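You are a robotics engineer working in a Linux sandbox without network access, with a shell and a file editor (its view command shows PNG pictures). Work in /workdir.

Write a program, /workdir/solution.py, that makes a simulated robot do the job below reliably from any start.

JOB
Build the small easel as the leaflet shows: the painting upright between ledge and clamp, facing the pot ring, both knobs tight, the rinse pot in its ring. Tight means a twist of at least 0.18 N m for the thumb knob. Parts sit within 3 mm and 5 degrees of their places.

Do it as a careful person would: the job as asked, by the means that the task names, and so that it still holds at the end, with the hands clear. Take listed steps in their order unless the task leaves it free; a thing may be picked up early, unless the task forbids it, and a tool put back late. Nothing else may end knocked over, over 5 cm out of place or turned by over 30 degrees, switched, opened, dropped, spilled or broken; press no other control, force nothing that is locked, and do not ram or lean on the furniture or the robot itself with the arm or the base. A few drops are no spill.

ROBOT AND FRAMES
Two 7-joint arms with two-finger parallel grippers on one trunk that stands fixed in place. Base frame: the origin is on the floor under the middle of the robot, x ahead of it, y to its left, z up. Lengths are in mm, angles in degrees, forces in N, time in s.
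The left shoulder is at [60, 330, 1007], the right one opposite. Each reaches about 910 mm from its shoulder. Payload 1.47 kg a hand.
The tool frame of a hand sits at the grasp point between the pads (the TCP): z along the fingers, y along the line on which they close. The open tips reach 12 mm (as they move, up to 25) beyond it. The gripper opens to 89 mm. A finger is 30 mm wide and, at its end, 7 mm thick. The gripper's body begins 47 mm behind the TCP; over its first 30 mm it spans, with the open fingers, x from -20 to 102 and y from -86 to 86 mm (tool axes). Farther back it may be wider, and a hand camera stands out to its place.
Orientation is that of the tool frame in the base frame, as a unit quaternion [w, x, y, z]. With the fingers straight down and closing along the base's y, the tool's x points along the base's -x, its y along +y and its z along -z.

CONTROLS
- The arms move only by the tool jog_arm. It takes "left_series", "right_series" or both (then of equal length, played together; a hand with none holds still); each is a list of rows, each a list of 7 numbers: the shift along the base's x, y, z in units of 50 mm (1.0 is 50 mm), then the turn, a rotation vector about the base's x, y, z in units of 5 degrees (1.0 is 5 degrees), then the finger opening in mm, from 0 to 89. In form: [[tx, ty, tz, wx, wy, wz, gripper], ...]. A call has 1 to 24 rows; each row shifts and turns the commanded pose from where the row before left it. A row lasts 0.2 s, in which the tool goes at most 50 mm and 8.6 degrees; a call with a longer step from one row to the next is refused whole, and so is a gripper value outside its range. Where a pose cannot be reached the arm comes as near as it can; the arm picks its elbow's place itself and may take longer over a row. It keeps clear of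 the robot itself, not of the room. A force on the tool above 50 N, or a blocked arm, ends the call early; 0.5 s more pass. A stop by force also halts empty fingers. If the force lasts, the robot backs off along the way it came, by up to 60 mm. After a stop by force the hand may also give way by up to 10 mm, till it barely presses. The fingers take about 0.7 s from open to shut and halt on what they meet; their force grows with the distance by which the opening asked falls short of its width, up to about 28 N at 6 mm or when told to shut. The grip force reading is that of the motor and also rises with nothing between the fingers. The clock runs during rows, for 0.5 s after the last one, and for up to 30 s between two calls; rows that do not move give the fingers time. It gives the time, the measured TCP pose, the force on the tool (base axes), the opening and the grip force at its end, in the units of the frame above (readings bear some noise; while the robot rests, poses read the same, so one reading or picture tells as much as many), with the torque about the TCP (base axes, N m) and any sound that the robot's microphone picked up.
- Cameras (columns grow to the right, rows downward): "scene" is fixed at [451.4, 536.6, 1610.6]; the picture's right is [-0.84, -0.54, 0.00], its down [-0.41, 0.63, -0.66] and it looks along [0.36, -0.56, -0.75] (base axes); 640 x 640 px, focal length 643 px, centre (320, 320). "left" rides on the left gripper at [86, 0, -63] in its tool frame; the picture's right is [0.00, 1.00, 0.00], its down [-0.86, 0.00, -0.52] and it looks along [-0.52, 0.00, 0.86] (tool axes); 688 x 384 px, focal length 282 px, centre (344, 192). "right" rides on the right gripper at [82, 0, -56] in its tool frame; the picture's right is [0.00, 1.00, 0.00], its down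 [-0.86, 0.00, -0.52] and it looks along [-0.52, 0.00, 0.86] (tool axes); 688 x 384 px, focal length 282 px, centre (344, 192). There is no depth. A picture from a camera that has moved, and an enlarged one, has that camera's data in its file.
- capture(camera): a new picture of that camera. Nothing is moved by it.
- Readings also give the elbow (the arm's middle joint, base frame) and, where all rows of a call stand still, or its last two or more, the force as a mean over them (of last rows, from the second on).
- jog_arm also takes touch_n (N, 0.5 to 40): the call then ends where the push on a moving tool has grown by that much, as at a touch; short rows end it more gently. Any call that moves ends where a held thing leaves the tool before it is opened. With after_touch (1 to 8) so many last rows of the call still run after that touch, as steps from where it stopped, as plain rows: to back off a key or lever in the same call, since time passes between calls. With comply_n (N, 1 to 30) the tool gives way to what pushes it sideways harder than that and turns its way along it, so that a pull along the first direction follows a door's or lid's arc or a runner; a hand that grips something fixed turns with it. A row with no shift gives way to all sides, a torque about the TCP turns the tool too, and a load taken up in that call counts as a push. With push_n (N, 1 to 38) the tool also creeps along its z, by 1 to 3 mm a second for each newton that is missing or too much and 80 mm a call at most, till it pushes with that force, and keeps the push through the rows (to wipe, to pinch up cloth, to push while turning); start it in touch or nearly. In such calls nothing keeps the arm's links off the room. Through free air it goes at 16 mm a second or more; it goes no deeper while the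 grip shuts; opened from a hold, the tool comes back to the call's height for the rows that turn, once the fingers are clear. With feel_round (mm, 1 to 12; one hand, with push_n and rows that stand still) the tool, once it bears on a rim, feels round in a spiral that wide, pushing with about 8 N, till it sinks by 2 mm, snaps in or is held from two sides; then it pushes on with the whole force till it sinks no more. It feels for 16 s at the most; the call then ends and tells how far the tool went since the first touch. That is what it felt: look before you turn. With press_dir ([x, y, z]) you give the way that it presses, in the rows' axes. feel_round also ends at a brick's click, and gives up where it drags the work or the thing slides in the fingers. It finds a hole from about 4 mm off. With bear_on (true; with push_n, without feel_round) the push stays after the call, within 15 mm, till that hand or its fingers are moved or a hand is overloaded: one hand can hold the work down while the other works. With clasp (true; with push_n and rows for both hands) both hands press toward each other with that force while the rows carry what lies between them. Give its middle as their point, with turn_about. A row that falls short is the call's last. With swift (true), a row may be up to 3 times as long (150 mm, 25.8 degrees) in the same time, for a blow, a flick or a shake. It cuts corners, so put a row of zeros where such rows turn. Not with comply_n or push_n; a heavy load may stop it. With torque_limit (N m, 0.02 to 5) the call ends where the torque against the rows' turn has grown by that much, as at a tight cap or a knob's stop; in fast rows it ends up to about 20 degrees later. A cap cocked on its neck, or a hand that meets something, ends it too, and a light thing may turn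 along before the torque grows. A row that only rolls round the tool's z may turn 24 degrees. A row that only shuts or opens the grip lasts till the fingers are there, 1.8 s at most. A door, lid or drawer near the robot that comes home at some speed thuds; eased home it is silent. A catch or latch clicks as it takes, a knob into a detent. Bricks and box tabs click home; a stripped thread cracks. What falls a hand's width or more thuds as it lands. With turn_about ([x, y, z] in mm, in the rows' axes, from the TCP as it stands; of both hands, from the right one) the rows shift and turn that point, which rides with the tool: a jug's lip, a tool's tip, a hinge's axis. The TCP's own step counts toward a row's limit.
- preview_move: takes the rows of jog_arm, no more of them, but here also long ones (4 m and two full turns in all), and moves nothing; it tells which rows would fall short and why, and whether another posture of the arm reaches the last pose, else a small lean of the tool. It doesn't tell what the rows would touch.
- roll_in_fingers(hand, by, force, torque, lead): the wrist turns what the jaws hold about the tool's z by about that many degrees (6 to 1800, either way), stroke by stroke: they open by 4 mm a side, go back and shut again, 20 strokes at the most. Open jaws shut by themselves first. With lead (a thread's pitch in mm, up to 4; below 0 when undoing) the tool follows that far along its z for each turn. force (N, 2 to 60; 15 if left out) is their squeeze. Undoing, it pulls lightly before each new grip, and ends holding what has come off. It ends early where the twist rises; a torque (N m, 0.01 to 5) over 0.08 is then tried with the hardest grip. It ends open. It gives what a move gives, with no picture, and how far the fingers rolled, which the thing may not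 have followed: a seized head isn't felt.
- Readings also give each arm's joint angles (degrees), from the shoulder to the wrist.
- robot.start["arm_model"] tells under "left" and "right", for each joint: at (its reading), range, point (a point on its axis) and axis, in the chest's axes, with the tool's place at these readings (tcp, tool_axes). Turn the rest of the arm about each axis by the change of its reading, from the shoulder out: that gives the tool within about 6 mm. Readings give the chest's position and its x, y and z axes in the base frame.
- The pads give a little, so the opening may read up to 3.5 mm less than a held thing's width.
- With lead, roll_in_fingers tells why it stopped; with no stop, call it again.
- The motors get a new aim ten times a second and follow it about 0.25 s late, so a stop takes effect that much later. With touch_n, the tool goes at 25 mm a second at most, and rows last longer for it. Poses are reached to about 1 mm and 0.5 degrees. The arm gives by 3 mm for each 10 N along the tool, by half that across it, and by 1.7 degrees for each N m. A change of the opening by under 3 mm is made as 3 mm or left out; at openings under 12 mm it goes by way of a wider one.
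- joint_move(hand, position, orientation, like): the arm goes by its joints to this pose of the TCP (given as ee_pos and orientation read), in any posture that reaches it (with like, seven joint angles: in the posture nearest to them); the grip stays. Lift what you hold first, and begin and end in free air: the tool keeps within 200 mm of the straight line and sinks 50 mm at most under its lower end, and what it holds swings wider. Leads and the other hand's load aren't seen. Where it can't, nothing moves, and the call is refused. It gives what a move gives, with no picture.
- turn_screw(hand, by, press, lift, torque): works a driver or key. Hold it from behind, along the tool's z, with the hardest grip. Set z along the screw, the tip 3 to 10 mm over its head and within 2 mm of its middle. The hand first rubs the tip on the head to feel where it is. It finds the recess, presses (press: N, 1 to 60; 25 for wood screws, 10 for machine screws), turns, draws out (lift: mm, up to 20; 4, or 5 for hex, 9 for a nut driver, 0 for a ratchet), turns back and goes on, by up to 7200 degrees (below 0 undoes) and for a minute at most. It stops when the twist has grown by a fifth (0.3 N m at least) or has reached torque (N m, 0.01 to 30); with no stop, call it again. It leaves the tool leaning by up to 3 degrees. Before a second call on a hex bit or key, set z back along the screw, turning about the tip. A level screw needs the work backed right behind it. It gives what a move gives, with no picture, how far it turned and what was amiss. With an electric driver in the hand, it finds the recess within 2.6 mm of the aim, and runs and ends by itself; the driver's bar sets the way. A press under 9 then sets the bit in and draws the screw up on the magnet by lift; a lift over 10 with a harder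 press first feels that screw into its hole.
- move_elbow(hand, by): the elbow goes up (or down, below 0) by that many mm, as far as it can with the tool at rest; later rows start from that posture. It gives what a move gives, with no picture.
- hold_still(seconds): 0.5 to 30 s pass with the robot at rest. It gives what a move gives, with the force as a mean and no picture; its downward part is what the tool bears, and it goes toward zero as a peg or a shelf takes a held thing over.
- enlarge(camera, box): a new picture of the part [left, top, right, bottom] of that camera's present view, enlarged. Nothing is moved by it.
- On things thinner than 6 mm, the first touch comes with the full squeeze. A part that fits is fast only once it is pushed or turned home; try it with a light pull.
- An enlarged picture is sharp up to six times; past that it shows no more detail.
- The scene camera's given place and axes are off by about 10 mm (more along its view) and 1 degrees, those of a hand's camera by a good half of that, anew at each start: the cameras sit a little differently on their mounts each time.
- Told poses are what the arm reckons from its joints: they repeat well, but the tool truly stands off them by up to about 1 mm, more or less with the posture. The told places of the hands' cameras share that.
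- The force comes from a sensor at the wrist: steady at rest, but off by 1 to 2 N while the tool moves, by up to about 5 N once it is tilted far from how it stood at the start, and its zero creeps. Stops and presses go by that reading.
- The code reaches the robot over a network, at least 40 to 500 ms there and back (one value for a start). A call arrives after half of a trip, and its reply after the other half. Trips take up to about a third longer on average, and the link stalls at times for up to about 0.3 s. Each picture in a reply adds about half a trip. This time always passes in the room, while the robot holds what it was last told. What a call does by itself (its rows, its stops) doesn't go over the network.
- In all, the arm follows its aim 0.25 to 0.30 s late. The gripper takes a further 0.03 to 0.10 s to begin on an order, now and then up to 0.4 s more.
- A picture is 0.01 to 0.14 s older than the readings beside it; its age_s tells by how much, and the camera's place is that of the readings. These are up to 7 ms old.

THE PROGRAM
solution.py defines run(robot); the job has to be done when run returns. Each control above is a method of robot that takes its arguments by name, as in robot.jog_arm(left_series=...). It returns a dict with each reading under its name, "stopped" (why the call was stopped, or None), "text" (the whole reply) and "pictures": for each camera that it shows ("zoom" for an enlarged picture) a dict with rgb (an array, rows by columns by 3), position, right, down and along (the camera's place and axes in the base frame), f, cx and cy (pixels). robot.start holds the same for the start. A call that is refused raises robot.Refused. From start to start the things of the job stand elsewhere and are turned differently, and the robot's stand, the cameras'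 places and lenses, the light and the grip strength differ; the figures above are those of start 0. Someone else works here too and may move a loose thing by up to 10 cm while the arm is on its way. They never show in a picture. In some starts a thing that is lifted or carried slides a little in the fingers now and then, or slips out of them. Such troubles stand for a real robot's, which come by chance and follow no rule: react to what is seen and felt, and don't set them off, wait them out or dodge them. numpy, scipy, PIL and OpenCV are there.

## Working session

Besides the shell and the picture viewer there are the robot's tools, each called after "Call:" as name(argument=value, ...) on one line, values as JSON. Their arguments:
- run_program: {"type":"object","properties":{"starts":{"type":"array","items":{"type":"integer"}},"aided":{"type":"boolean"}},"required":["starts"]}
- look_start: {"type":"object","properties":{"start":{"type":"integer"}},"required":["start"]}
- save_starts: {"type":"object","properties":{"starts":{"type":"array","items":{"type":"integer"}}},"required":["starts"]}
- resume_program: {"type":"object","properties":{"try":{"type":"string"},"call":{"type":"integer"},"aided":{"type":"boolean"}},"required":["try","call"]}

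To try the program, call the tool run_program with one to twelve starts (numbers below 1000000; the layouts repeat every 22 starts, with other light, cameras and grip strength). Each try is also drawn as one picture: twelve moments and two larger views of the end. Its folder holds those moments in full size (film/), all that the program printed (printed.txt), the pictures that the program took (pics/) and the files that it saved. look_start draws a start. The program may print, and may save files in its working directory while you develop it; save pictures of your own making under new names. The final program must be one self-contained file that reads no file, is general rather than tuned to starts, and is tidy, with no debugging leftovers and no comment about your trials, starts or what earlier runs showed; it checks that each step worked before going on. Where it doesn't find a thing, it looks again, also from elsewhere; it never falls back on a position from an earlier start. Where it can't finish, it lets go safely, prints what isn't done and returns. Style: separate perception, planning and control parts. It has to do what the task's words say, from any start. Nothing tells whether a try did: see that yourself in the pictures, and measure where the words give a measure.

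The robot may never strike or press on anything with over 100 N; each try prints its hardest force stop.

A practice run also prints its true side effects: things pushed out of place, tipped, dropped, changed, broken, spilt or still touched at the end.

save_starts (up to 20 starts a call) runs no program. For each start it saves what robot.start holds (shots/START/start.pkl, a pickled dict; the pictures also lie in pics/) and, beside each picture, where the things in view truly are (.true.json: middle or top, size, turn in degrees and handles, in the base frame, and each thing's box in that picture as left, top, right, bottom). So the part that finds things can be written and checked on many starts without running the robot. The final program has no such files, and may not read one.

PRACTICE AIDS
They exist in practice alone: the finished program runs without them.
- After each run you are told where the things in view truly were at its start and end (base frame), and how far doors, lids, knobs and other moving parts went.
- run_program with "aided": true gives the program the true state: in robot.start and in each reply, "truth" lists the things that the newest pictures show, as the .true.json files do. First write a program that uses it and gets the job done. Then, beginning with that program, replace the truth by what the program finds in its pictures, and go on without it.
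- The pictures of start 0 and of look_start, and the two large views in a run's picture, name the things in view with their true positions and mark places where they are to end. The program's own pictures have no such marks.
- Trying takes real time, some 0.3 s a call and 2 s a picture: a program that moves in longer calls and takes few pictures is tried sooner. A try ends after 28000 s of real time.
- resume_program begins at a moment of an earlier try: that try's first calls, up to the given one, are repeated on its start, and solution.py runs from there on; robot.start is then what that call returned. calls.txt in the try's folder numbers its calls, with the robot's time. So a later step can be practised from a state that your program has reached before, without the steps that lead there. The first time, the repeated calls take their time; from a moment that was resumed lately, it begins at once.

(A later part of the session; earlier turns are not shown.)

```bash
cd /workdir/dev; cat dbg.py o_drop.py build.sh ed.py f2.py
```

```text
# ---------------- dev wrapper ----------------
import pickle, os, time, traceback, builtins
np.set_printoptions(precision=1, suppress=True, linewidth=200)
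KIND={'easel base':'base','easel mast':'mast','spacer block':'spacer','canvas ledge':'ledge','balloon painting':'painting','canvas clamp':'clamp','head rail':'rail','rinse pot':'pot','thumb knob':'knob','canvas stand':'stand'}
OPT={}
def flat_truth(tr):
    if isinstance(tr,dict):
        if 'things' in tr: return tr['things']
        return [t for v in tr.values() for t in flat_truth(v)]
    return list(tr or [])
class Rec:
    def __init__(s,robot,n=0):
        s.r=robot; s.start=robot.start; s.Refused=robot.Refused; s.n=n; s.log=open('log.txt','w'); s.f=open('rec.pkl','wb'); s.truth=[]; s.t=0
        s.keep('start',{},robot.start)
    def keep(s,name,k,r):
        d={a:b for a,b in r.items() if a!='pictures'}; d['pictures']={c:{a:(b if a!='rgb' else np.shape(b)) for a,b in p.items()} for c,p in (r.get('pictures') or {}).items()}
        pickle.dump(('call',s.n,name,k,d),s.f); s.f.flush()
        if r.get('pictures') and r.get('truth'):
            new=flat_truth(r['truth']); s.truth=[(s.n,t) for t in new]+[(n,t) for n,t in s.truth if n>s.n-3]
    def say(s,*a): builtins.print(*a,file=s.log); s.log.flush()
    def __getattr__(s,name):
        def call(**k):
            if name=='roll_in_fingers' and OPT.get('skip_roll'): return {'stopped':'skipped twist','text':'','fingers rolled':2200}
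            try: r=getattr(s.r,name)(**k)
            except s.Refused as e: s.say('  REFUSED',name,np.array(k.get('like',0)),np.array(k.get('position',0)),str(e)[:200]); raise
            s.n+=1; s.keep(name,k,r); s.t=r.get('time',s.t)
            h=k.get('hand') or ('left' if 'left_series' in k else 'right')
            a={a:(b if not a.endswith('series') else (len(b),np.round(np.sum(b,0)*[50,50,50,5,5,5,1/len(b)],1).tolist())) for a,b in k.items() if a not in('like','orientation','position','press_dir')}
            if name in('capture','enlarge'): s.say(' ',s.n,name,k['camera']); return r
            extra=[l[:260] for l in r['text'].split('\n') if not l.startswith(('left_','right_','time','chest','stopped')) and 'joints allow' not in l and l.strip()][:4]
            s.say(' ',s.n,name[:5],h[0],*[b if x.endswith('series') else f'{x}={b}' for x,b in a.items() if x!='hand'],np.array(k['like']).round() if 'like' in k else '','dq%.0f'%np.abs(np.array(k['like'])-r[h+'_joint angles']).max() if 'like' in k else '','t=%.0f'%s.t,'p',r.get(h+'_ee_pos'),'F',r.get(h+'_wrist_force'),'g',r.get(h+'_finger_gap'),('STOP '+r['stopped'][:110]) if r['stopped'] else '',extra or '')
            return r
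        return call
def state_of(j):
    w=j.world
    return dict(arms={h:{k:(v if k!='held' else None) for k,v in a.__dict__.items()} for h,a in w.arms.items()},things=[(t.kind,t.T.copy(),t.place) for t in w.things],
        held={h:(w.things.index(a.held) if a.held in w.things else None) for h,a in w.arms.items()},world={k:v for k,v in w.__dict__.items() if k not in('arms','things')},gaps=dict(j.control.asked_gap),tight=set(j.tight),used=j.eyes.used,
        first={c:{**p,'rgb':np.shape(p['rgb'])} for c,p in j.eyes.first_pictures.items()})
def job_from(st,robot):
    w=World({}); w.__dict__.update(st['world'])
    for h,d in st['arms'].items():
        a=Arm.__new__(Arm); a.__dict__.update(d); w.arms[h]=a
    for k,T,p in st['things']:
        t=Thing(k,T.copy()); t.place=p; w.things.append(t)
    for h,i in st['held'].items(): w.arms[h].held=None if i is None else w.things[i]
    c=Control.__new__(Control); c.robot=robot; c.world=w; c.planner=Planner(w); c.asked_gap=dict(st['gaps'])
    e=Eyes.__new__(Eyes); e.control,e.world,e.planner,e.used=c,w,c.planner,st['used']; e.base_lost=False; e.first_pictures={k:{**p,'rgb':np.zeros(p['rgb'],np.uint8)} for k,p in st['first'].items()}
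    j=Job.__new__(Job); j.control,j.world,j.planner,j.eyes=c,w,c.planner,e; j.tight=set(st.get('tight',()))
    return j
def versus(R,t):
    ts=[x for n,x in R.truth if KIND.get(x['name'])==t.kind]
    if not ts: return '%s %s'%(t.kind,t.middle)
    x=min(ts,key=lambda x:norm(np.array(x['centre'])-t.middle)); k=2 if t.kind=='mast' and abs(t.T[2,2])<.5 else 0
    return '%s %s err %s yaw %.1f/%s tilt %.1f/%s'%(t.kind,t.middle,t.middle-x['centre'],yaw_of(t.T[:,k])-90*(k==2),x['yaw'],np.degrees(np.arccos(min(1,abs(t.T[2,2])))),x.get('tilt'))
def instrument(j,R):
    global print, fit
    def print(*a): builtins.print(*a); R.say('!!',*a,traceback.format_exc() if isinstance(a[-1],Exception) and not isinstance(a[-1],Trouble) else '')
    plain=fit; last=[]
    def fit(views,models,*a,**k):
        plain(views,models,*a,**k); last[:]=models
    def enc(a):
        return ('things',[j.world.things.index(x) for x in a]) if isinstance(a,list) else ('arm',a.name) if isinstance(a,Arm) else ('thing',j.world.things.index(a)) if isinstance(a,Thing) and a in j.world.things else ('val',a)
    def wrap(obj,name,after=None,snap=True):
        f=getattr(obj,name)
        def g(*a,**k):
            if snap: pickle.dump(('state',R.n,name,[enc(x) for x in a],state_of(j)),R.f); R.f.flush()
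            t=time.process_time()
            if name in('mount','place_base','recover','find_missing','adjust'): R.say('==',name,*[x for x in a],'call',R.n,'t=%.0f'%R.t)
            r=f(*a,**k)
            if after: R.say('#',name,after(r,*a),'cpu %.1f'%(time.process_time()-t))
            return r
        setattr(obj,name,g)
    sup=lambda: ' '.join('%s:%.2f/%d'%(m.thing.kind[:3],m.support,m.seen) for m in last)
    W=j.world
    offs=lambda: ' '.join('%s%s'%(t.kind[:3],j.offset(t)) for t in W.things if t.mounted and t.kind in('painting','clamp'))
    tr=lambda: ' '.join(versus(R,t) for t in W.things if t.mounted and t.kind in('painting','clamp'))
    wrap(j.eyes,'survey',lambda r:'edge %s '%W.table_edge+' '.join('%s %s'%(c,step_between(np.eye(4),E)) for c,E in W.lens_errors.items())+''.join('\n#    %s'%versus(R,t) for t in W.things))
    wrap(j.eyes,'find_missing',lambda r,*a:W.missing())
    wrap(j.eyes,'before_pick',lambda r,arm,t:versus(R,t))
    wrap(j.eyes,'before_placing',lambda r,arm,p:versus(R,arm.held)+' | '+sup())
    wrap(j.eyes,'after_placing',lambda r,arm,t:'%s %s | %s | %d %s'%(r,versus(R,t),sup(),0,offs()))
    wrap(j.eyes,'between_fingers',lambda r,arm,t:'%s %s'%(r,sup()))
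    wrap(j.eyes,'find_on_easel',lambda r,k,n:'%s %s %s'%(k,n,W.seated(k,n) and versus(R,W.seated(k,n))))
    wrap(j.eyes,'inspect',lambda r,a:'%s | %s | %s\n#    %s'%([t.kind for t in r],sup(),offs(),tr()))
    wrap(j,'nudge',lambda r,*a:a[1:],False); wrap(j,'work_down',lambda r,*a:a[2],False)
    wrap(j.eyes,'find_stud',lambda r,t,v:versus(R,t),False)
    wrap(j,'adjust',lambda r,t:t.kind); wrap(j,'feel_for_stud',lambda r,*a:r,False); wrap(j,'tighten',lambda r,*a:r,False)
    wrap(j,'mount'); wrap(j,'place_base',lambda r:'%s %s'%(r,versus(R,W.one('base')))); wrap(j,'recover')
    wrap(j,'lower',lambda r,arm,seat,*a:'height %.1f lateral %s'%(r,apply(inv(seat.T),arm.held.T[:3,3])[:2]),False)
    wrap(j.planner,'next_move',lambda m,*a:'%s %s cost %.1f table %s hook %s toolz %s -> %s'%(m.arm.name,m.thing.middle,m.cost,m.seat.on_table,m.hook,m.pick.poses[0][:3,2].round(2).tolist(),m.place.poses[0][:3,2].round(2).tolist()),False)
def run(robot):
    if 'resume' in OPT:
        n,st=pickle.load(open(OPT['resume'],'rb')); R=Rec(robot,n); j=job_from(st,R); j.control.note(robot.start); j.eyes.survey=lambda: None
    else: R=Rec(robot); j=Job(R)
    instrument(j,R)
    try: (OPT.get('main') or Job.run)(j)
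    except Exception:
        R.say(traceback.format_exc()); builtins.print(traceback.format_exc()[-500:])
    import resource; R.say('END t=%.0f cpu %.0f mem %d'%(R.t,time.process_time(),resource.getrusage(0).ru_maxrss//1024))
# practice only: lets go of chosen parts in mid-carry, to try the recovery
def main(j):
    R,c,W=j.control.robot,j.control,j.world
    rng=np.random.default_rng(int(abs(sum(R.start['right_ee_pos'])*10)))
    todo=list(rng.choice(['base','mast','spacer','ledge','clamp','rail','knob','pot'],5,replace=False)); R.say('#> drops',todo)
    swing=c.swing
    def drop_swing(arm,q):
        if arm.held and arm.held.kind in todo and rng.random()<.65:
            mid=arm.q+(q-arm.q)*rng.uniform(.2,.9); p=apply(arm.forward(mid)[0]@arm.in_hand,arm.held.shape.middle)
            if p[0]>W.table_edge+60:
                todo.remove(arm.held.kind); swing(arm,mid); R.say('#> DROP',arm.held.kind,p)
                for g in(min(89,arm.held_gap+20),0): R.jog_arm(**{arm.name+'_series':[[0]*6+[g]]})
        return swing(arm,q)
    c.swing=drop_swing
    fm=j.eyes.find_missing
    def find_missing(near=None):
        m=W.missing(); old=list(W.things); fm(near)
        if m:
            for t in W.things:
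                if t not in old: R.say('#> found',versus(R,t),'rest',t.shape.rest_like(t.T))
            r=R.capture(camera='scene'); R.say('#> truth',*['%s %s tilt %s;'%(t['name'],t['centre'],t.get('tilt')) for t in flat_truth(r['truth']) if any(KIND.get(t['name']) in k for k in m)])
    j.eyes.find_missing=find_missing
    j.run()
OPT['main']=main
#!/bin/bash
# usage: build.sh [extra files appended]  -> ../solution.py and ./sol.py (importable, no extras)
cd /workdir/dev; cat src/*.py > sol.py; cat src/*.py "$@" > ../solution.py; python3 -m py_compile ../solution.py && wc -l ../solution.py
def sub(f,a,b,n=1):
    s=open('/workdir/dev/'+('src/'+f if f[0].isdigit() else f)).read(); assert s.count(a)>=1,(f,a); assert n==0 or s.count(a)==n,(f,a,s.count(a)); open('/workdir/dev/'+('src/'+f if f[0].isdigit() else f),'w').write(s.replace(a,b))
def between(f,a,b,new):
    p='/workdir/dev/'+('src/'+f if f[0].isdigit() else f); s=open(p).read(); i=s.index(a); k=s.index(b,i) if b else len(s); open(p,'w').write(s[:i]+new+s[k:])
# job logic on the kinematic fake, vision stubbed
import sys; from fake import *
import traceback,os
class Eyes0:
    def __init__(s,c,n): s.world=c.world; s.n=n
    def survey(s):
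        s.world.things=world_of(s.n).things+[Thing('leaflet',shift(865,200,740)@turn(Z,-90))]; s.world.unseen=[]; s.world.one('base').place=0
    base_lost=False
    def inspect(s,t): return []
    def __getattr__(s,k): return lambda *a,**kw: True
def main(n):
    f=Fake(n); f.roll_in_fingers=lambda **k: f.reply(stopped='twist',**{'fingers rolled':2200}); j=Job(f); j.feel_for_stud=lambda arm,seat: j.lower(arm,seat)<5; j.work_down=lambda *a:None; j.eyes=Eyes0(j.control,n); out=[]
    co=j.control.close_on; rel=j.control.release
    def close_on(arm,thing,grasp): f.width[arm.name]=grasp.width; return co(arm,thing,grasp)
    def release(arm,gap): f.width[arm.name]=0; return rel(arm,gap)
    j.control.close_on=close_on; j.control.release=release
    pk=j.pick
    def pick(m):
        out.append('%s%s%s:%s%.0f'%(m.thing.kind[:3],'>' if m.seat.on_table else '','^%.0f'%np.degrees(np.arccos(unit(m.pick.poses[-1][:3,3]-m.pick.poses[-3][:3,3])[2])) if m.hook else '',m.arm.name[0],m.cost)+(str(m.seat.T[:2,3].round()) if m.seat.on_table and m.thing.kind!='base' else '')); return pk(m)
    rl=j.planner.relay
    def relay(thing,seat,*lim):
        t=time.time(); m=rl(thing,seat,*lim); out.append('[relay %s %.0fs]'%(thing.kind,time.time()-t))
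        if not m and not lim:
            P=j.planner; print('NO RELAY',n,thing.kind,thing.middle,j.world.one('base').T[:2,3],yaw_of(j.world.one('base').T[:,0]),{a.name:(len(P.options(a,thing,Seat(thing.T),P.grasps(thing))),len(P.options(a,thing,seat,P.grasps(thing)))) for a in j.world.arms.values()}); raise KeyError
        return m
    j.planner.relay=relay
    wy=j.planner.way
    def way(arm,goal):
        t=time.time(); r=wy(arm,goal)
        if r is None:
            print('NOWAY',n,arm.name,arm.held and arm.held.kind,arm.q,goal,arm.T[:3,3],arm.T[:3,2],arm.forward(goal)[0][:3,3],j.planner.room(arm,np.array([arm.q,goal])),'%.0fs'%(time.time()-t))
            pickle.dump((j.world,arm.name,goal),open(f'/tmp/noway{n}.pkl','wb'))
        return r
    j.planner.way=way
    lv=j.leave
    def leave(m,number,travel=0):
        if m.thing.kind=='knob': out.append('J7=%.0f'%(m.arm.q[6]*m.arm.sense))
        lv(m,number,travel)
        if 'adj' in os.environ: out.append('adj+' if j.planner.adjusting(m.thing,seat_for(j.world,m.thing.kind,number)) else 'ADJ-')
    j.leave=leave
    nd=j.planner.nudging
    def nudging(*a):
        r=nd(*a); out.append('n:%s%.1f'%(r[0].name[0],r[1].cost) if r else 'NUDGE-'); return r
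    j.planner.nudging=nudging
    def all_nudges():
        s=seat_for(j.world,'painting',0)
        for side in(1,-1): j.nudge(s,(side*90,0,60),-side*X,(40,55,70),0,6)
        j.nudge(s,(0,-7,100),Y,(25,40,55),2.5,2.5); j.nudge(seat_for(j.world,'clamp',0),(0,-31.7,20),Y-Z,(0,),3,4); return True
    j.look_over=all_nudges
    j.pick=pick; t=time.time()
    try: j.run()
    except KeyError: pass
    except Exception: print(traceback.format_exc()[-900:])
    print(n,j.world.one('base').T[:2,3],round(yaw_of(j.world.one('base').T[:,0])),*out,'calls',f.n,'sim %.0f real %.0f'%(f.t,time.time()-t),flush=True)
for n in map(int,sys.argv[1:]): main(n)
```

```bash
cd /workdir; ls runs | tail -15; grep -n "mount knob 1" runs/025_start50/log.txt | head; awk '/== mount knob 1/{f=1} f{print; n++} n>60{exit}' runs/025_start50/log.txt | cut -c1-330
```

```text
023_start27
023_start28
023_start33
024_start46
024_start52
024_start55
024_start58
025_start50
025_start51
025_start53
025_start54
025_start57
025_start60
025_start61
025_start62
488:== mount knob 1 call 360 t=753
569:== mount knob 1 call 421 t=872
599:== mount knob 1 call 445 t=920
629:== mount knob 1 call 469 t=968
659:== mount knob 1 call 493 t=1016
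689:== mount knob 1 call 517 t=1064
719:== mount knob 1 call 541 t=1112
749:== mount knob 1 call 565 t=1161
== mount knob 1 call 360 t=753
# next_move left [769.2 214.3 749.1] cost 5.0 table False hook None toolz [-0.0, -0.0, -1.0] -> [0.08, -0.17, -0.98] cpu 0.4
  361 joint r [  15.  -23.  -38.  130.   57.   89. -152.] dq0 t=758 p [432.3, -286.1, 1143.3] F [-0.4, 0.0, -0.2] g 0.0  
  362 joint l [ 9. 68.  1. 34. -1. 78. 82.] dq2 t=762 p [769.3, 214.3, 823.8] F [-0.1, -0.5, -0.4] g 43.2  
  363 jog_a l (1, [0.0, 0.0, 0.0, 0.0, 0.0, 0.0, 51.0])   t=764 p [769.2, 214.1, 823.6] F [0.0, -0.6, -0.1] g 51.3  
  364 capture left
  365 capture scene
# before_pick knob [768.5 211.8 749.1] cpu 0.8
  366 jog_a l (4, [-0.7, -2.3, -54.8, 0.0, -0.1, 0.3, 51.0]) touch_n=8   t=768 p [768.3, 212.2, 770.1] F [0.1, -0.5, 0.1] g 51.3  
  367 capture left
# between_fingers True kno:0.59/53 cpu 0.0
  368 jog_a l (1, [0.0, 0.0, 0.0, 0.0, 0.0, 0.0, 0.0])   t=770 p [768.4, 212.4, 769.2] F [-0.1, -0.6, 0.0] g 27.5  
  369 jog_a l (6, [0.1, -0.6, 54.6, 0.1, 0.0, -0.3, 0.0])   t=772 p [768.2, 211.7, 823.8] F [0.0, -0.7, -0.2] g 27.5  
  370 joint l [27. 25. -1. 64.  4. 84. 68.] dq0 t=775 p [608.9, 43.1, 1090.6] F [0.1, -1.0, -0.1] g 27.3  
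  371 joint l [42. 16. -6. 84.  7. 71. 60.] dq1 t=777 p [522.0, -47.9, 1066.0] F [0.1, -1.2, 0.1] g 27.3  
  372 capture left
  373 enlarge right
  374 enlarge scene
# before_placing knob [ 525.5  -50.  1048.7] | bas:0.94/181 cla:0.92/266 led:0.97/123 pai:0.90/109 mas:1.00/33 rai:0.90/228 mas:0.78/70 spa:0.81/21 kno:0.73/104 spa:0.81/21 kno:0.48/85 cpu 1.1
  375 jog_a l (1, [-1.2, 0.6, -0.9, -0.7, 2.0, -0.2, 0.0])   t=780 p [521.6, -47.0, 1066.0] F [0.0, -1.2, -0.2] g 27.3  
  376 jog_a l (3, [0.5, -3.0, -16.6, -0.2, -0.0, -0.2, 0.0])   t=782 p [521.7, -51.0, 1049.7] F [0.0, -1.4, -0.2] g 27.3  
  377 jog_a l (4, [1.9, -2.1, 0.4, 0.4, 0.1, 0.0, 0.0])   t=784 p [523.7, -52.4, 1050.4] F [-0.1, -1.0, -0.2] g 27.3  
  378 jog_a l (15, [1.7, -4.5, -21.9, -0.1, 0.0, 0.0, 0.0]) touch_n=4   t=786 p [524.0, -53.9, 1046.3] F [-0.3, -1.1, 0.8] g 27.3 STOP stopped in row 6 (left hand): the force on the tool changed by as much as was asked; the commanded pose now li 
# lower height 10.1 lateral [0.1 0.1] cpu 0.0
  379 jog_a l (3, [-1.9, 3.9, 3.1, -0.2, -0.0, 0.0, 0.0])   t=787 p [521.2, -49.7, 1049.5] F [0.1, -1.4, -0.3] g 27.3  
  380 jog_a l (15, [2.7, -4.1, -21.7, -0.1, 0.0, 0.0, 0.0]) touch_n=4   t=790 p [522.4, -50.7, 1045.7] F [-0.1, -1.0, 0.6] g 27.3 STOP stopped in row 7 (left hand): the force on the tool changed by as much as was asked; the commanded pose now li 
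# lower height 10.2 lateral [-0.1 -0. ] cpu 0.0
  381 jog_a l (3, [0.3, 0.1, 3.8, -0.2, -0.0, 0.0, 0.0])   t=791 p [521.8, -50.4, 1049.3] F [-0.1, -1.2, -0.4] g 27.3  
  382 jog_a l (15, [2.6, -3.9, -21.4, 0.3, 0.1, 0.0, 0.0]) touch_n=4   t=793 p [523.5, -51.5, 1045.9] F [-0.3, -1.1, 0.6] g 27.3 STOP stopped in row 6 (left hand): the force on the tool changed by as much as was asked; the commanded pose now li 
# lower height 10.2 lateral [0.6 0.3] cpu 0.0
  383 jog_a l (3, [-1.3, 0.7, 3.6, 0.3, 0.1, 0.0, 0.0])   t=794 p [521.6, -51.1, 1049.1] F [-0.1, -1.4, -0.3] g 27.3  
  384 jog_a l (15, [2.4, -3.5, -21.2, -0.2, -0.1, 0.0, 0.0]) touch_n=4   t=796 p [522.5, -51.3, 1046.0] F [-0.3, -1.2, 0.6] g 27.3 STOP stopped in row 7 (left hand): the force on the tool changed by as much as was asked; the commanded pose now li 
# lower height 10.4 lateral [-0.1  0.1] cpu 0.0
  385 jog_a l (3, [0.4, 1.4, 3.5, -0.1, 0.0, 0.0, 0.0])   t=798 p [522.3, -50.3, 1048.8] F [-0.3, -1.3, -0.2] g 27.3  
  386 jog_a l (15, [2.4, -3.4, -20.9, -0.1, 0.0, 0.0, 0.0]) touch_n=4   t=800 p [523.2, -50.8, 1045.8] F [-0.2, -0.9, 0.7] g 27.3 STOP stopped in row 6 (left hand): the force on the tool changed by as much as was asked; the commanded pose now li 
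# lower height 10.2 lateral [ 0.2 -0.1] cpu 0.0
  387 jog_a l (3, [-0.9, 1.7, 3.5, -0.1, 0.0, 0.0, 0.0])   t=802 p [521.3, -48.9, 1048.6] F [0.0, -1.3, -0.4] g 27.3  
  388 jog_a l (15, [2.7, -4.0, -20.9, -0.1, 0.0, 0.0, 0.0]) touch_n=4   t=804 p [523.0, -49.9, 1045.7] F [-0.3, -1.1, 0.6] g 27.3 STOP stopped in row 6 (left hand): the force on the tool changed by as much as was asked; the commanded pose now li 
# lower height 10.3 lateral [0.4 0.4] cpu 0.0
  389 jog_a l (3, [-1.8, 0.0, 3.6, 0.2, 0.2, 0.0, 0.0])   t=805 p [520.7, -49.3, 1049.4] F [0.1, -1.4, -0.4] g 27.3  
  390 jog_a l (15, [2.3, -4.4, -21.7, 0.0, -0.5, -0.0, 0.0]) touch_n=4   t=807 p [521.5, -51.5, 1043.2] F [-0.3, -1.3, 0.8] g 27.3 STOP stopped in row 8 (left hand): the force on the tool changed by as much as was asked; the commanded pose now li 
# lower height 7.7 lateral [ 0.3 -0.4] cpu 0.0
# feel_for_stud True cpu 0.1
  391 roll_ l by=1080 lead=1 torque=0.27   t=828 p [521.3, -50.6, 1041.8] F [-0.3, -1.5, 0.6] g 0.0 STOP the grip shut on nothing ['heard: thud, thud, thud, thud', 'fingers rolled: 220.0', 'strokes: 2']
# tighten False cpu 0.0
  392 jog_a l (1, [0.0, 0.0, 0.0, 0.0, 0.0, 0.0, 43.0])   t=830 p [521.1, -50.9, 1041.6] F [-0.2, -1.4, 0.0] g 42.3  
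  393 jog_a l (6, [-5.4, 11.3, 63.8, 0.0, 0.0, 0.0, 43.0])   t=832 p [515.3, -39.0, 1105.0] F [0.1, -1.5, -0.2] g 42.3  
  394 capture left
  395 enlarge right
  396 enlarge scene
# after_placing False knob [ 526.1  -54.9 1018. ] | bas:0.95/166 cla:0.93/237 led:0.98/160 pai:0.93/83 mas:0.96/36 rai:0.91/229 mas:0.96/37 spa:0.86/21 kno:0.18/158 kno:0.69/137 spa:0.86/21 | 0 cla[ 0.1  0.2  0.1 -7.1 -0.1 -0. ] pai[ 0.7 -0.2  0.1  0.8 -0.1  0.3] cpu 0.3
!! Trouble: the knob is not seen in its place 
== recover knob 1 call 396 t=832
  397 joint l [ 96. -16.   1. 125. -64.  88. 110.] dq4 t=836 p [234.9, -58.6, 1136.3] F [1.3, -3.4, 3.0] g 42.3  
  398 enlarge left
  399 joint r [ -54.   -4.   17.  118.   70.  111. -120.] dq3 t=839 p [468.8, -333.7, 1157.8] F [-0.4, 0.0, -0.3] g 0.0  
  400 enlarge right
  401 enlarge scene
# find_on_easel knob 1 None cpu 0.9
== find_missing None call 401 t=839
  402 joint l [ 53. -14.  -3. 129. -52.  78. 142.] dq2 t=843 p [441.8, 155.6, 1049.5] F [0.9, -0.9, 2.5] g 42.3  
```

```bash
cd /workdir/dev; cat src/20_robot.py src/25_world.py; cat src/40_planning.py
```

```text
# ======================================================================================
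# Robot model: kinematics and the room that an arm takes up
# ======================================================================================
HANDS = ("left", "right")
OTHER = dict(left="right", right="left")
JOINT_LOW = np.array([-175, -116, -175, -3, -175, -42, -175.])
JOINT_HIGH = np.array([175, 118, 175, 181, 175, 178, 175.])
EASY_LOW = np.array([-100, -42, -90, 40, -150, -70, -150.])      # postures that are preferred
EASY_HIGH = np.array([100, 85, 90, 145, 150, 105, 150.])
LINKS = np.array([[0, 0, 0], [0, 0, 293], [52.5, 0, 0], [-77.5, 0, 342.5], [0, 0, 0],
                  [-76, 0, 97], [0, 0, 149.8]])
LINK_BALLS = np.array([     # joint, place in its frame, radius; the links bow to one side
    [1, 0, 0, 0, 70], [1, 0, 30, 100, 70], [1, 0, 0, 215, 68], [3, 0, -15, 0, 66], [3, 0, 75, 0, 54],
    [3, -25, 85, 55, 42], [3, -55, 65, 115, 42], [3, -77, -5, 105, 52], [3, -77, 10, 160, 52],
    [4, 0, 0, -135, 52], [4, 0, 50, -90, 38], [4, 0, 70, -45, 34], [4, 0, 50, 0, 50],
    [5, 0, -22, 0, 54], [5, -60, 0, 0, 52]])
TOOL_AXES = np.diag([-1., -1, 1])
FULL_GAP = 89.


def about(axis, radians):
    """Rotation matrices about the y (1) or z (2) axis."""
    i, j = (axis + 1) % 3, (axis + 2) % 3
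    R = np.zeros(np.shape(radians) + (3, 3))
    R[..., i, i] = R[..., j, j] = np.cos(radians)
    R[..., j, i] = np.sin(radians)
    R[..., i, j] = -R[..., j, i]
    R[..., axis, axis] = 1
    return R


def finger_tip(gap):
    """How far the finger tips reach beyond the TCP at this opening."""
    return np.sqrt(55. ** 2 - (gap / 2 - 9) ** 2) - 30


def finger_boxes(gap):
    tip, y = finger_tip(gap), gap / 2
    return [box((-x, side * y0, z0), (x, side * y1, z1)) for side in (-1, 1)
            for x, y0, y1, z0, z1 in ((16, y, y + 7, tip - 42, tip),
                                      (10, y + 7, y + 14, tip - 42, tip - 9),
                                      (16, y + 2, y + 24, -55, tip - 40),
                                      (8, y + 20, max(y + 44, 60), -85, tip - 50))]


class Arm:
    """One arm with its hand and camera: its model and its last known state."""

    def __init__(self, name, model, chest, lens):
        self.name = name
        self.shoulder = np.add(chest, model["point"][0])
        self.sense = np.sign(model["axis"][0][2])    # the arms are mirror images
        self.told_lens = lens       # camera pose in the tool frame, as told
        self.lens_error = np.eye(4)
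        self.q = self.T = self.force = None
        self.gap = FULL_GAP
        self.held = self.in_hand = self.held_gap = None     # a thing, its pose in the tool frame

    @property
    def lens(self):
        return self.told_lens @ self.lens_error

    def lost_hold(self):
        """Whether the fingers have shut past the width of what they held."""
        return self.held is not None and self.gap < self.held_gap - 4

    def forward(self, q):
        """Tool poses, and the joints' points and frames, for joint angles (..., 7)."""
        q = np.radians(q)
        R, p = np.eye(3), np.broadcast_to(self.shoulder, q.shape[:-1] + (3,))
        points, frames = [], []
        for j in range(7):
            R = R @ (about(1, q[..., j]) if j % 2 else about(2, self.sense * q[..., j]))
            points.append(p)
            frames.append(R)
            p = p + R @ LINKS[j]
        T = np.zeros(q.shape[:-1] + (4, 4))
        T[..., :3, :3], T[..., :3, 3], T[..., 3, 3] = R @ TOOL_AXES, p, 1
        return T, np.stack(points, -2), np.stack(frames, -3)

    def inverse(self, T):
        """Postures that reach the tool pose T, one set for each angle of the last joint."""
        q7 = np.radians(np.arange(-170, 171, 2.5))
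        R6 = T[:3, :3] @ TOOL_AXES @ about(2, -self.sense * q7)
        reach = T[:3, 3] - R6 @ (LINKS[5] + LINKS[6]) - self.shoulder
        upper, fore = LINKS[1] + LINKS[2], LINKS[3]
        bend = ((reach ** 2).sum(1) - upper @ upper - fore @ fore) / (2 * norm(upper) * norm(fore))
        ok = np.abs(bend) < 1
        q7, R6, reach = q7[ok], R6[ok], reach[ok]
        q4 = np.arccos(bend[ok]) + np.arctan2(upper[0], upper[2]) - np.arctan2(fore[0], fore[2])
        in6 = np.einsum("nij,ni->nj", R6, reach)
        lean = (about(1, -q4) @ upper + fore)[:, 2] / np.hypot(in6[:, 0], in6[:, 2])
        found = []
        for wrist, shoulder in itertools.product((1, -1), repeat=2):
            q6 = np.arctan2(-in6[:, 0], in6[:, 2]) + wrist * np.arccos(np.clip(lean, -1, 1))
            R5 = R6 @ about(1, -q6)
            in5 = np.einsum("nij,ni->nj", R5, reach)
            q5 = np.arctan2(in5[:, 1], -in5[:, 0])
            R3 = R5 @ about(2, -q5) @ about(1, -q4)
            q1 = np.arctan2(shoulder * R3[:, 1, 2], shoulder * R3[:, 0, 2])
            q2 = shoulder * np.arccos(np.clip(R3[:, 2, 2], -1, 1))
            q3 = np.arctan2(shoulder * R3[:, 2, 1], -shoulder * R3[:, 2, 0])
            s = self.sense
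            q = np.degrees(np.stack([s * q1, q2, s * q3, q4, s * q5, q6, q7], 1))
            q[:, 5] = (q[:, 5] + 180) % 360 - 180
            found.append(q[(np.abs(lean) <= 1) & ((q > JOINT_LOW) & (q < JOINT_HIGH)).all(1)])
        return np.concatenate(found)

    def follow(self, q, goal, rounds=4):
        """Moves postures (n, 7) by the least change to a nearby pose; also tells which arrive."""
        for k in range(rounds + 1):
            T, points, frames = self.forward(q)
            D = goal[:3, :3] @ T[:, :3, :3].transpose(0, 2, 1)
            spin = (D - D.transpose(0, 2, 1))[:, (2, 0, 1), (1, 2, 0)] / 2
            error = np.c_[(goal[:3, 3] - T[:, :3, 3]) / 300, spin]
            if k == rounds:
                return q, norm(error, axis=1) < .004
            axes = np.stack([frames[:, j, :, 1] if j % 2 else self.sense * frames[:, j, :, 2]
                             for j in range(7)], 1)
            J = np.concatenate([np.cross(axes, T[:, None, :3, 3] - points) / 300, axes], 2)
            gain = np.linalg.solve(J.transpose(0, 2, 1) @ J + 1e-3 * np.eye(6), error[..., None])
            q = q + np.degrees(J @ gain)[..., 0]

    def hand_balls(self, gap):
        """Balls (x, y, z, radius) that cover the hand, in the tool frame."""
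        tip, y = finger_tip(gap), gap / 2
        balls = []
        for s in (-1, 1):
            balls += [(x, s * (y + 3.5), tip - z, 3.5)
                      for x in (-12.5, -4, 4, 12.5) for z in (3.5, 12, 22, 34)]
            balls += [(x, s * (y + 8), tip - z, 6) for x in (-5, 5) for z in (15, 26)]
            balls += [(0, s * (y + 14), tip - 46, 16), (0, s * (y + 28), tip - 62, 14),
                      (0, s * max(y + 30, 46), -68, 13), (0, s * 26, -70, 25),
                      (0, s * 20, -98, 31), (0, s * 12, -130, 39), (0, s * 12, -168, 42)]
            balls += [(13 * s, v, -57, 10) for v in (-40, -20, 0, 20, 40)]
            balls += [(-42, 7 * s, z, 14) for z in (-94, -112)]
        camera = apply(self.lens, (0, 0, -20))
        balls += [(*camera, 22), (0, 0, -205, 46), (0, 0, -240, 52)]
        balls += [(*(camera + t * (np.array([35, 0, -125]) - camera)), 9) for t in (.4, .6, .8)]
        return np.array(balls, float)

    def link_balls(self, q):
        """Balls (..., n, 4) that cover the arm from the shoulder to the wrist."""
        _, points, frames = self.forward(q)
        joint, offset = LINK_BALLS[:, 0].astype(int), LINK_BALLS[:, 1:4] * [1, -self.sense, 1]
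        centres = points[..., joint, :] + (frames[..., joint, :, :] @ offset[..., None])[..., 0]
        radii = np.broadcast_to(LINK_BALLS[:, 4:], centres.shape[:-1] + (1,))
        return np.concatenate([centres, radii], -1)

    def load_balls(self):
        """The hand and what it holds, in the tool frame."""
        hand = self.hand_balls(self.gap)
        return np.vstack([hand, carried(self.in_hand, self.held.shape.balls)]) if self.held else hand

    def balls(self):
        """The arm, its hand and what it holds, where they now are."""
        return np.vstack([self.link_balls(self.q), carried(self.T, self.load_balls())])


class World:
    """What the program believes about the arms, the table and the things on it."""

    def __init__(self, arms):
        self.arms = arms
        self.things = []
        self.table_edge = 480.
        self.unseen = [box((470, -700, TABLE_Z), (1500, 600, TABLE_Z + 150)),
                       box((790, -700, TABLE_Z), (1500, 600, TABLE_Z + 300))]
        self.lens_errors = {camera: np.eye(4) for camera in HANDS + ("scene",)}
        self.table_colours = {}

    def all(self, kind):
        return [thing for thing in self.things if thing.kind == kind]

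    def one(self, kind):
        return self.all(kind)[0]

    def seated(self, kind, number):
        return next((thing for thing in self.all(kind) if thing.place == number), None)

    def standing(self, without=()):
        """The things that no hand holds."""
        held = [arm.held for arm in self.arms.values()]
        return [thing for thing in self.things if thing not in held and thing not in without]

    def going_with(self, thing):
        """A thing and those that move along when it is pushed."""
        if thing.kind == "base":
            return [other for other in self.things if other.mounted or other is thing]
        stands = self.all("stand") if thing.kind == "painting" else []
        return [thing] + [stand for stand in stands if norm(stand.middle - thing.middle) < 80]

    def missing(self):
        """The kinds of the kit's parts that are not found, in the kit's groups."""
        groups = [[kind for k, kind in enumerate(kinds) if kinds[:k + 1].count(kind) > len(self.all(kind))]
                  for kinds in KIT]
        return [kinds for kinds in groups if kinds]

    def boxes(self, without=()):
        """Boxes round all that a hand has to keep off."""
        table = box((self.table_edge - 15, -1000, TABLE_Z - 300), (1500, 1000, TABLE_Z))
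        trunk = box((-250, -420, 0), (150, 420, 980))
        bounds = [box((-250, -1000, 0), (1500, -670, 2000)), box((400, 650, 0), (1500, 1000, 1100))]
        things = [b for thing in self.standing(without) for b in thing.boxes()]
        return [table, trunk] + bounds + self.unseen + things

    def solids(self, without=()):
        """Boxes that can hide a thing from a camera."""
        return [(thing.T @ B, half) for thing in self.things if thing not in without
                for B, half in thing.shape.solids]

    def robot_screens(self, camera):
        """Boxes and balls for the parts of the robot that can block a camera's view."""
        boxes, balls = [], []
        for arm in self.arms.values():
            boxes += [(arm.T @ B, half + 1) for B, half in finger_boxes(arm.gap)]
            body = arm.hand_balls(arm.gap)
            body = body[(body[:, 2] < -50) & ((body[:, 0] < 30) | (arm.name != camera))]
            balls += [carried(arm.T, body), arm.link_balls(arm.q) + [0, 0, 0, 12]]
        return boxes, np.vstack(balls)


# ======================================================================================
# Planning: grasps, postures and free ways
# ======================================================================================
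Grasp = namedtuple("Grasp", "T width cost")             # T: the tool in the part's frame
Route = namedtuple("Route", "poses postures out cost")  # in to a seat, then out by the shift `out`
Move = namedtuple("Move", "arm thing grasp seat pick place cost hook", defaults=[None])
OPEN_TO_PICK, OPEN_TO_LEAVE = 22., 14.      # the fingers open this much beyond a part's width
LIFT = 55.
AWKWARD = 9.                # a move that costs more is better made in two stages
LEVEL = ("base", "pot")     # these are carried level


class Seat:
    """A pose that a part has or is to get, and the way into it as shifts from that pose."""

    def __init__(self, T, way=(Z * LIFT,), on_table=True, straight=False, guided=0.):
        self.T, self.way, self.on_table = T, list(way), on_table
        self.straight = straight    # the tool has to point along the part's axis
        self.guided = guided        # from this height down, the part runs on a mast or in a socket
        self.up = unit(way[-1])

    def turned(self, S):
        return Seat(self.T @ S, self.way, self.on_table, self.straight, self.guided)

    def shifts(self, spacing=45.):
        return spread(self.way + [np.zeros(3)], spacing)


def seat_for(world, kind, number):
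    """The seat of a part on the easel as it now stands; there are two each for some kinds."""
    base = world.one("base").T
    if kind == "pot":
        return Seat(base @ RING, [Z * 40, Z * 20], False)
    if kind == "mast":
        T = (base @ MAST_FRAME @ shift(MAST_X * (1, -1)[number], 0, -17) @ turn(X, -MAST_PLAY)
             @ shift(z=-16.7))
        return Seat(T, [T[:3, 2] * 62, T[:3, 2] * 41], False, guided=15)
    masts = {mast.place: mast.T for mast in world.all("mast") if mast.mounted}
    feet, marks = (np.array([apply(masts[k], Z * z) for k in (0, 1)])
                   for z in (0, max(HEIGHTS[kind], MAST_WOOD)))
    if kind in ("spacer", "knob"):
        feet, marks = feet[[number]], marks[[number]]
    up = unit(marks.mean(0) - feet.mean(0))
    T = frame(feet.mean(0) + up * HEIGHTS[kind], base[:3, 1], up)
    if kind == "painting":
        return Seat(T @ shift(y=-18), [up * 35 - T[:3, 1] * 25, up * 15], False)
    clear = MAST_TIP + 6 - HEIGHTS[kind]
    return Seat(T, [up * (clear + 16), up * clear], False, kind == "knob",
                MAST_WOOD - 13 - HEIGHTS[kind])


def entry_of(thing, seat):
    """The point to look at when a part is about to go into its seat."""
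    middle = apply(seat.T, thing.shape.middle) + seat.way[-1]
    return middle - seat.up * dict(mast=130, painting=50).get(thing.kind, 15)


def cheapest(moves):
    return min(filter(None, moves), key=lambda move: move.cost, default=None)


def first_of(moves):
    return next(filter(None, moves), None)


def spread(points, spacing):
    """Points along a broken line, its corners included."""
    return np.array([points[0]] + [a + (b - a) * t for a, b in zip(points, points[1:]) for t in
                                   np.linspace(0, 1, int(norm(b - a) / spacing) + 2)[1:]])


def padded(balls):
    """Balls with a margin that grows with their size: the fingers are known best."""
    return balls + np.clip(balls[..., 3:] * .3, 1.5, 12) * [0, 0, 0, 1]


def strain(q):
    """How awkward postures are."""
    beyond = np.maximum(0, np.maximum(EASY_LOW - q, q - EASY_HIGH))
    across = np.maximum(0, q[..., 0] - 55) * (q[..., 1] > -10)     # the elbow is before the chest
    folded = np.maximum(0, 15 - q[..., 5])                          # the wrist is bent backward
    return (((beyond / 13) ** 2).sum(-1) + (across / 20) ** 2 + (folded / 25) ** 2
            + (q[..., 2] / 90) ** 2 + (q[..., 4] / 200) ** 2)


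def stretch_cost(arm, T):
    """A quick guess at the strain of tool poses, from the wrist's distance alone."""
< truncated lines 310-360 >
...rms[OTHER[arm.name]].q])

    def barred(self, arm, q):
        """Which of the postures q (..., 7) the robot has refused with the other arm as it is."""
        refused = np.reshape(self.refused[arm.name], (-1, 14))
        still = np.abs(refused[:, 7:] - self.world.arms[OTHER[arm.name]].q).max(1) < 12
        return (np.abs(q[..., None, :] - refused[still, :7]).max(-1) < 12).any(-1)

    def ways_out(self, seat, T):
        """Shifts by which open hands at the poses T might leave a seat."""
        up = np.broadcast_to(seat.up, T[..., :3, 2].shape)
        if seat.on_table:
            return [up * LIFT]
        back = -T[..., :3, 2]
        aside = back - up * (back * up).sum(-1, keepdims=True)
        return [back * 60, unit(unit(aside) + .5 * up) * 65]

    def rate_hands(self, arm, thing, seat, grasps):
        """For each grasp, a guess at the cost of the hand at a seat, and its best way out."""
        others = self.world.boxes(without=[thing])
        everything = others + thing.boxes(seat.T)
        T = seat.T @ np.array([grasp.T for grasp in grasps])
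        widths = np.array([grasp.width for grasp in grasps])
        shifts = seat.shifts(25.)
        cost = stretch_cost(arm, moved(T[:, None], shifts[[0, -1]])).max(1)
        misses = sum((norm(T[:, :3, 3] - M[:3, 3], axis=1) < 12) & (T[:, :3, 2] @ M[:3, 2] > .97)
                     for M in self.missed) * seat.on_table
        cost = np.where((T[:, 2, 2] > .3) | (misses > 1), np.inf, cost + 2 * misses)
        if seat.straight:   # turned so that the wrist has half a turn of screwing before it
            away = unit(seat.T[:3, 3] - arm.shoulder)
            cost[(T[:, :3, 2] @ seat.T[:3, 2] > -.999) | (T[:, :3, 1] @ away < .5)] = np.inf
        outs = np.zeros((len(T), 3))
        for width in set(widths):
            shut = padded(arm.hand_balls(width))
            opened = padded(arm.hand_balls(width + (OPEN_TO_PICK if seat.on_table else OPEN_TO_LEAVE)))
            left = np.flatnonzero(np.isfinite(cost) & (widths == width))
            room = np.full(len(T), 99.)
            for balls, v, boxes in [(shut, shifts[-1], others), (opened, shifts[-1], everything)] + [
                    (shut, v, others) for v in shifts[:-1]]:
                if len(left):
                    room[left] = np.minimum(room[left], clearance(carried(moved(T[left], v), balls), boxes))
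                    cost[left[room[left] < 0]] = np.inf
                    left = left[room[left] >= 0]
            best = np.full(len(left), -np.inf)
            for out in self.ways_out(seat, T[left]) if len(left) else []:
                gaps = [clearance(carried(moved(T[left], out * t), opened), everything)
                        for t in (.2, .45, .7, 1)]
                usable = (np.min(gaps, 0) >= 0) & np.isfinite(stretch_cost(arm, moved(T[left], out)))
                better = usable & (gaps[-1] > best)
                best[better], outs[left[better]] = gaps[-1][better], out[better]
            cost[left] += np.where(best > 4, .5 / (1 + room[left]), np.inf)
        return cost, outs

    def chain(self, arm, poses, near=None):
        """The best postures along tool poses, and their cost; None where there are none."""
        def worth(q):
            return strain(q) + (0 if near is None else (np.abs(q - near).max(-1) / 160) ** 2)
        q = arm.inverse(poses[0])
        q = q[~self.barred(arm, q)]
        q = q[np.argsort(worth(q))[:60:5]]
        if not len(q):
            return None
        chains, fine = [], np.ones(len(q), bool)
        for T in poses:
            q, arrived = arm.follow(q, T)
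            fine &= arrived & ((q > JOINT_LOW + 4) & (q < JOINT_HIGH - 4)).all(1) & (q[:, 3] > 27)
            if not fine.any():
                return None
            chains.append(q)
        chains = np.stack(chains, 1)[fine]
        room = clearance(padded(arm.link_balls(chains))[..., 3:, :], self.world.boxes()).min(1)
        cost = worth(chains[:, 0]) / 2 + strain(chains).max(1) / 2 + 8 / (4 + np.maximum(room, 0))
        cost[(room < 0) | (chains[:, 0, 3] > 150) | (chains[:, 0, 5] > 120)] = np.inf
        return (chains[cost.argmin()], cost.min()) if np.isfinite(cost.min()) else None

    def route(self, arm, seat, G, out, near=None):
        """The postures for going into a seat, with the tool at G in the part's frame, and out."""
        poses = moved(seat.T @ G, np.vstack([seat.shifts(), out / 2, out]))
        found = self.chain(arm, poses, near)
        return found and Route(poses, found[0], out, found[1])

    def options(self, arm, thing, seat, grasps):
        """Every (cost, grasp, way out) that suits the hand at a seat, best first."""
        cost, outs = self.rate_hands(arm, thing, seat, grasps)
        return sorted(((cost[k] + grasps[k].cost, grasps[k], outs[k])
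                       for k in np.flatnonzero(np.isfinite(cost))), key=lambda option: option[0])

    def direct_move(self, thing, seat, origin=None, grasps=None, turns=None, enough=8):
        """The best way to bring a part into a seat with one grasp, or None."""
        origin, pairs = origin or Seat(thing.T), []
        for arm in self.world.arms.values():
            picks = self.options(arm, thing, origin, grasps or self.grasps(thing))[:400]
            for S in (turns or thing.shape.same) if picks else []:
                goal = seat.turned(S)
                cost, outs = self.rate_hands(arm, thing, goal, [pick[1] for pick in picks])
                pairs += [(picks[k][0] + cost[k], arm, picks[k][1], goal, picks[k][2], outs[k])
                          for k in np.flatnonzero(np.isfinite(cost))]
        moves, tried = [], []
        for guess, arm, grasp, goal, up, out in sorted(pairs, key=lambda pair: pair[0]):
            ends = np.r_[(origin.T @ grasp.T)[:3, :3].ravel(), (goal.T @ grasp.T)[:3, :3].ravel(),
                         grasp.T[:3, 3] / 150, arm.sense]
            if tried and norm(np.array(tried) - ends, axis=1).min() < .2:
                continue
            tried.append(ends)
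            pick = self.route(arm, origin, grasp.T, up)
            place = pick and self.route(arm, goal, grasp.T, out, near=pick.postures[-1])
            if place:
                halfway = arm.forward((pick.postures[-1] + place.postures[0]) / 2)[0]
                swerve = apart(halfway, blend(pick.poses[-1], place.poses[0], .5))[1]
                cost = guess + pick.cost + place.cost + (swerve / (15 if thing.kind in LEVEL else 70)) ** 2
                moves.append(Move(arm, thing, grasp, goal, pick, place, cost))
            if len(moves) >= enough or len(tried) >= 60:
                break
        return cheapest(moves)

    def adjusting(self, thing, seat):
        """The move that takes hold of a mounted part and sets it right in its seat, or None."""
        lifted = [seat.up * 3]
        return self.direct_move(thing, Seat(seat.T, lifted, False, seat.straight),
                                Seat(thing.T, lifted, False), turns=[np.eye(4)])

    def nudging(self, spot, way, slants):
        """An arm and its route for touching a spot with its shut fingers, or None.

        The tip moves along `way`, and the tool slants from that by one of the given angles.
        """
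        side, boxes, options = frame((0, 0, 0), Z, way), self.world.boxes(), []
        T = np.array([side @ turn(heading(azimuth), slant) @ turn(Z, roll) for slant in slants
                      for azimuth in range(0, 360 if slant else 1, 30) for roll in range(0, 360, 15)])
        T = T[T[:, 2, 2] < 0]
        for arm in self.world.arms.values():
            balls = arm.hand_balls(0)
            tips = carried(T, balls[balls[:, 3] < 4])
            tips = tips[..., :3] + tips[..., 3:] * way
            ahead = tips @ way
            leading = (ahead > ahead.max(1, keepdims=True) - .1)[..., None]
            on = moved(T, spot - (tips * leading).sum(1) / leading.sum(1))
            poses = moved(on[:, None], np.outer((-35, 0), way))
            room = clearance(carried(poses, padded(balls[balls[:, 3] > 4])), boxes).min(1)
            cost = stretch_cost(arm, poses).max(1) + 6 / np.maximum(room, 1e-3)
            for k in np.argsort(cost)[:30]:
                found = cost[k] < 20 and self.chain(arm, poses[k], near=arm.q)
                if found:
                    options.append((arm, Route(poses[k], found[0], -35 * way, cost[k] + found[1])))
        return min(options, key=lambda option: option[1].cost, default=None)

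    def placing(self, arm, seat):
        """The move that brings what an arm holds into a seat, or None."""
        grasp = Grasp(inv(arm.in_hand), arm.gap, 0.)
        for cost, _, out in self.options(arm, arm.held, seat, [grasp]):
            place = self.route(arm, seat, grasp.T, out, near=arm.q)
            return place and Move(arm, arm.held, grasp, seat, None, place, cost + place.cost)
        return None

    def spare_places(self, thing, most=30):
        """Poses on free parts of the table, those in easy reach of both arms and off its edge first."""
        shape, boxes = thing.shape, self.world.boxes(without=[thing])[1:]
        spots = grid((self.world.table_edge + 50, -520), (800, 340), 20)
        reach = np.max([norm(spots - arm.shoulder, axis=1) for arm in self.world.arms.values()], 0)
        rests = shape.rests[ANY_WAY if shape.rest_like(thing.T) and thing.kind != "painting" else USUAL_WAY]
        places = []
        for spot in spots[np.argsort(reach + 1.6 * np.maximum(0, self.world.table_edge + 110 - spots[:, 0]))]:
            T = (pose(spot) @ turn(Z, self.chance.uniform(0, 360))
                 @ rests[self.chance.integers(len(rests)) * (len(places) % 2)])
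            balls = carried(T, shape.balls)
            if (balls[:, 0].min() > self.world.table_edge + 25 and clearance(balls, boxes) > 30
                    and all(sum(apart(T, other)) > 50 for other in places)):
                places.append(T)
                if len(places) == most:
                    break
        return places

    def relay(self, thing, seat, limit=np.inf):
        """A move to a place from which a part can be brought to its seat at a cost within the limit."""
        def uprightness(T):
            return max((T @ S)[2, :3] @ thing.shape.rests[0][2, :3] for S in thing.shape.same)
        righting = None
        for T in self.spare_places(thing):
            first = self.direct_move(thing, Seat(T), enough=3)
            second = first and self.direct_move(thing, seat, Seat(T), enough=3)
            if second and max(first.cost, second.cost) < limit:
                return first
            if first and uprightness(T) > uprightness(thing.T) + .5:
                righting = righting or first
        return righting

    def clearing(self, thing):
        """A move that takes a close neighbour of a part to a free place, or None."""
        balls = carried(thing.T, thing.shape.balls)
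        for other in self.world.standing(without=[thing]):
            if (not other.mounted and other.kind not in ("painting", "stand", "leaflet")
                    and clearance(balls, other.boxes()) < 25):
                move = first_of(self.direct_move(other, Seat(T), enough=3) for T in self.spare_places(other))
                if move:
                    return move
        return None

    def putting_down(self, arm):
        """A move that sets down what an arm holds on a free part of the table, or None."""
        places = self.spare_places(arm.held, 120)
        for drop, T, S in itertools.product((0, 5, 12), places, arm.held.shape.same):
            move = self.placing(arm, Seat(moved(T @ S, Z * drop)))
            if move:
                return move._replace(seat=Seat(T @ S))
        return None

    def towing(self, base):
        """A move that drags the base by its ring toward the robot, or None."""
        boxes = self.world.boxes(without=[base])[1:]
        grasps = grasps_of(base.shape, self.world.arms["left"], RING_GRIPS)
        goals = [moved(base.T, (-60, y, 0)) for y in (0, 10, -10, 20, -20)]
        goal = max(goals, key=lambda T: min(clearance(carried(T, base.shape.balls), boxes), 15))
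        return self.direct_move(base, Seat(goal), grasps=grasps)

    def hook(self, move, front, tilt):
        """The route on which the far finger tips the painting forward into a move's grasp."""
        arm, T, G = move.arm, move.thing.T, move.grasp.T
        others, best = self.world.boxes(without=[move.thing]), None
        dip = 130 - apply(G, [(x, 0, finger_tip(50)) for x in (-16, 16)])[:, 2].min()
        corner = shift(0, -front * 8.5, 130)
        for pitch, gap in itertools.product(tilt + np.arange(0, 36, 6), (44, 56, 68, 80)):
            start = (T @ corner @ turn(X, -front * pitch) @ inv(corner)
                     @ moved(G, (0, front * (gap / 2 - 11), dip - 17)))
            poses = [moved(start, Z * z) for z in (LIFT, 25, 10)]
            poses = np.array(poses + [blend(start, move.pick.poses[-3], t) for t in np.linspace(0, 1, 5)]
                             + list(move.pick.poses[-2:]))
            hand = carried(poses, arm.hand_balls(gap))
            if clearance(hand[:4], move.thing.boxes()).min() > 1.5 and clearance(hand, others).min() > 10:
                found = self.chain(arm, poses, near=move.pick.postures[0])
                if found and (not best or found[1] + pitch / 30 + gap / 60 < best[0].cost):
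                    best = Route(poses, found[0], move.pick.out, found[1] + pitch / 30 + gap / 60), gap
        return best

    def tilting_move(self, painting, seat):
        """The move for a painting that is out of reach till it is tipped forward with its stand."""
        to_robot = self.world.arms["right"].shoulder - painting.middle
        front = np.sign(to_robot @ painting.T[:3, 1])
        pivot, moves = shift(0, front * 35, -STAND_FOOT), []
        for tilt in range(6, 33, 4):
            T = painting.T @ pivot @ turn(X, -front * tilt) @ inv(pivot)
            move = self.direct_move(painting, seat, Seat(T, [T[:3, 2] * LIFT]), enough=4)
            hook = move and self.hook(move, front, tilt)
            if hook:
                cost = move.cost - move.pick.cost + hook[0].cost + tilt / 8
                moves.append(move._replace(pick=hook[0], hook=hook[1], cost=cost))
        return cheapest(moves)

    def next_move(self, things, seat):
        """The best move that brings one of the things into the seat, or else nearer to that."""
        def best(plan, *limit):
            return cheapest(plan(thing, seat, *limit) for thing in things)
        move = best(self.direct_move)
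        if things[0].kind == "painting":
            move = move or best(self.tilting_move)
        elif move and move.cost > AWKWARD:
            move = best(self.relay, AWKWARD - 3) or move
        move = move or best(self.relay) or first_of(map(self.clearing, things))
        if not move:
            raise Trouble(f"the {things[0].kind} cannot be reached")
        return move
```

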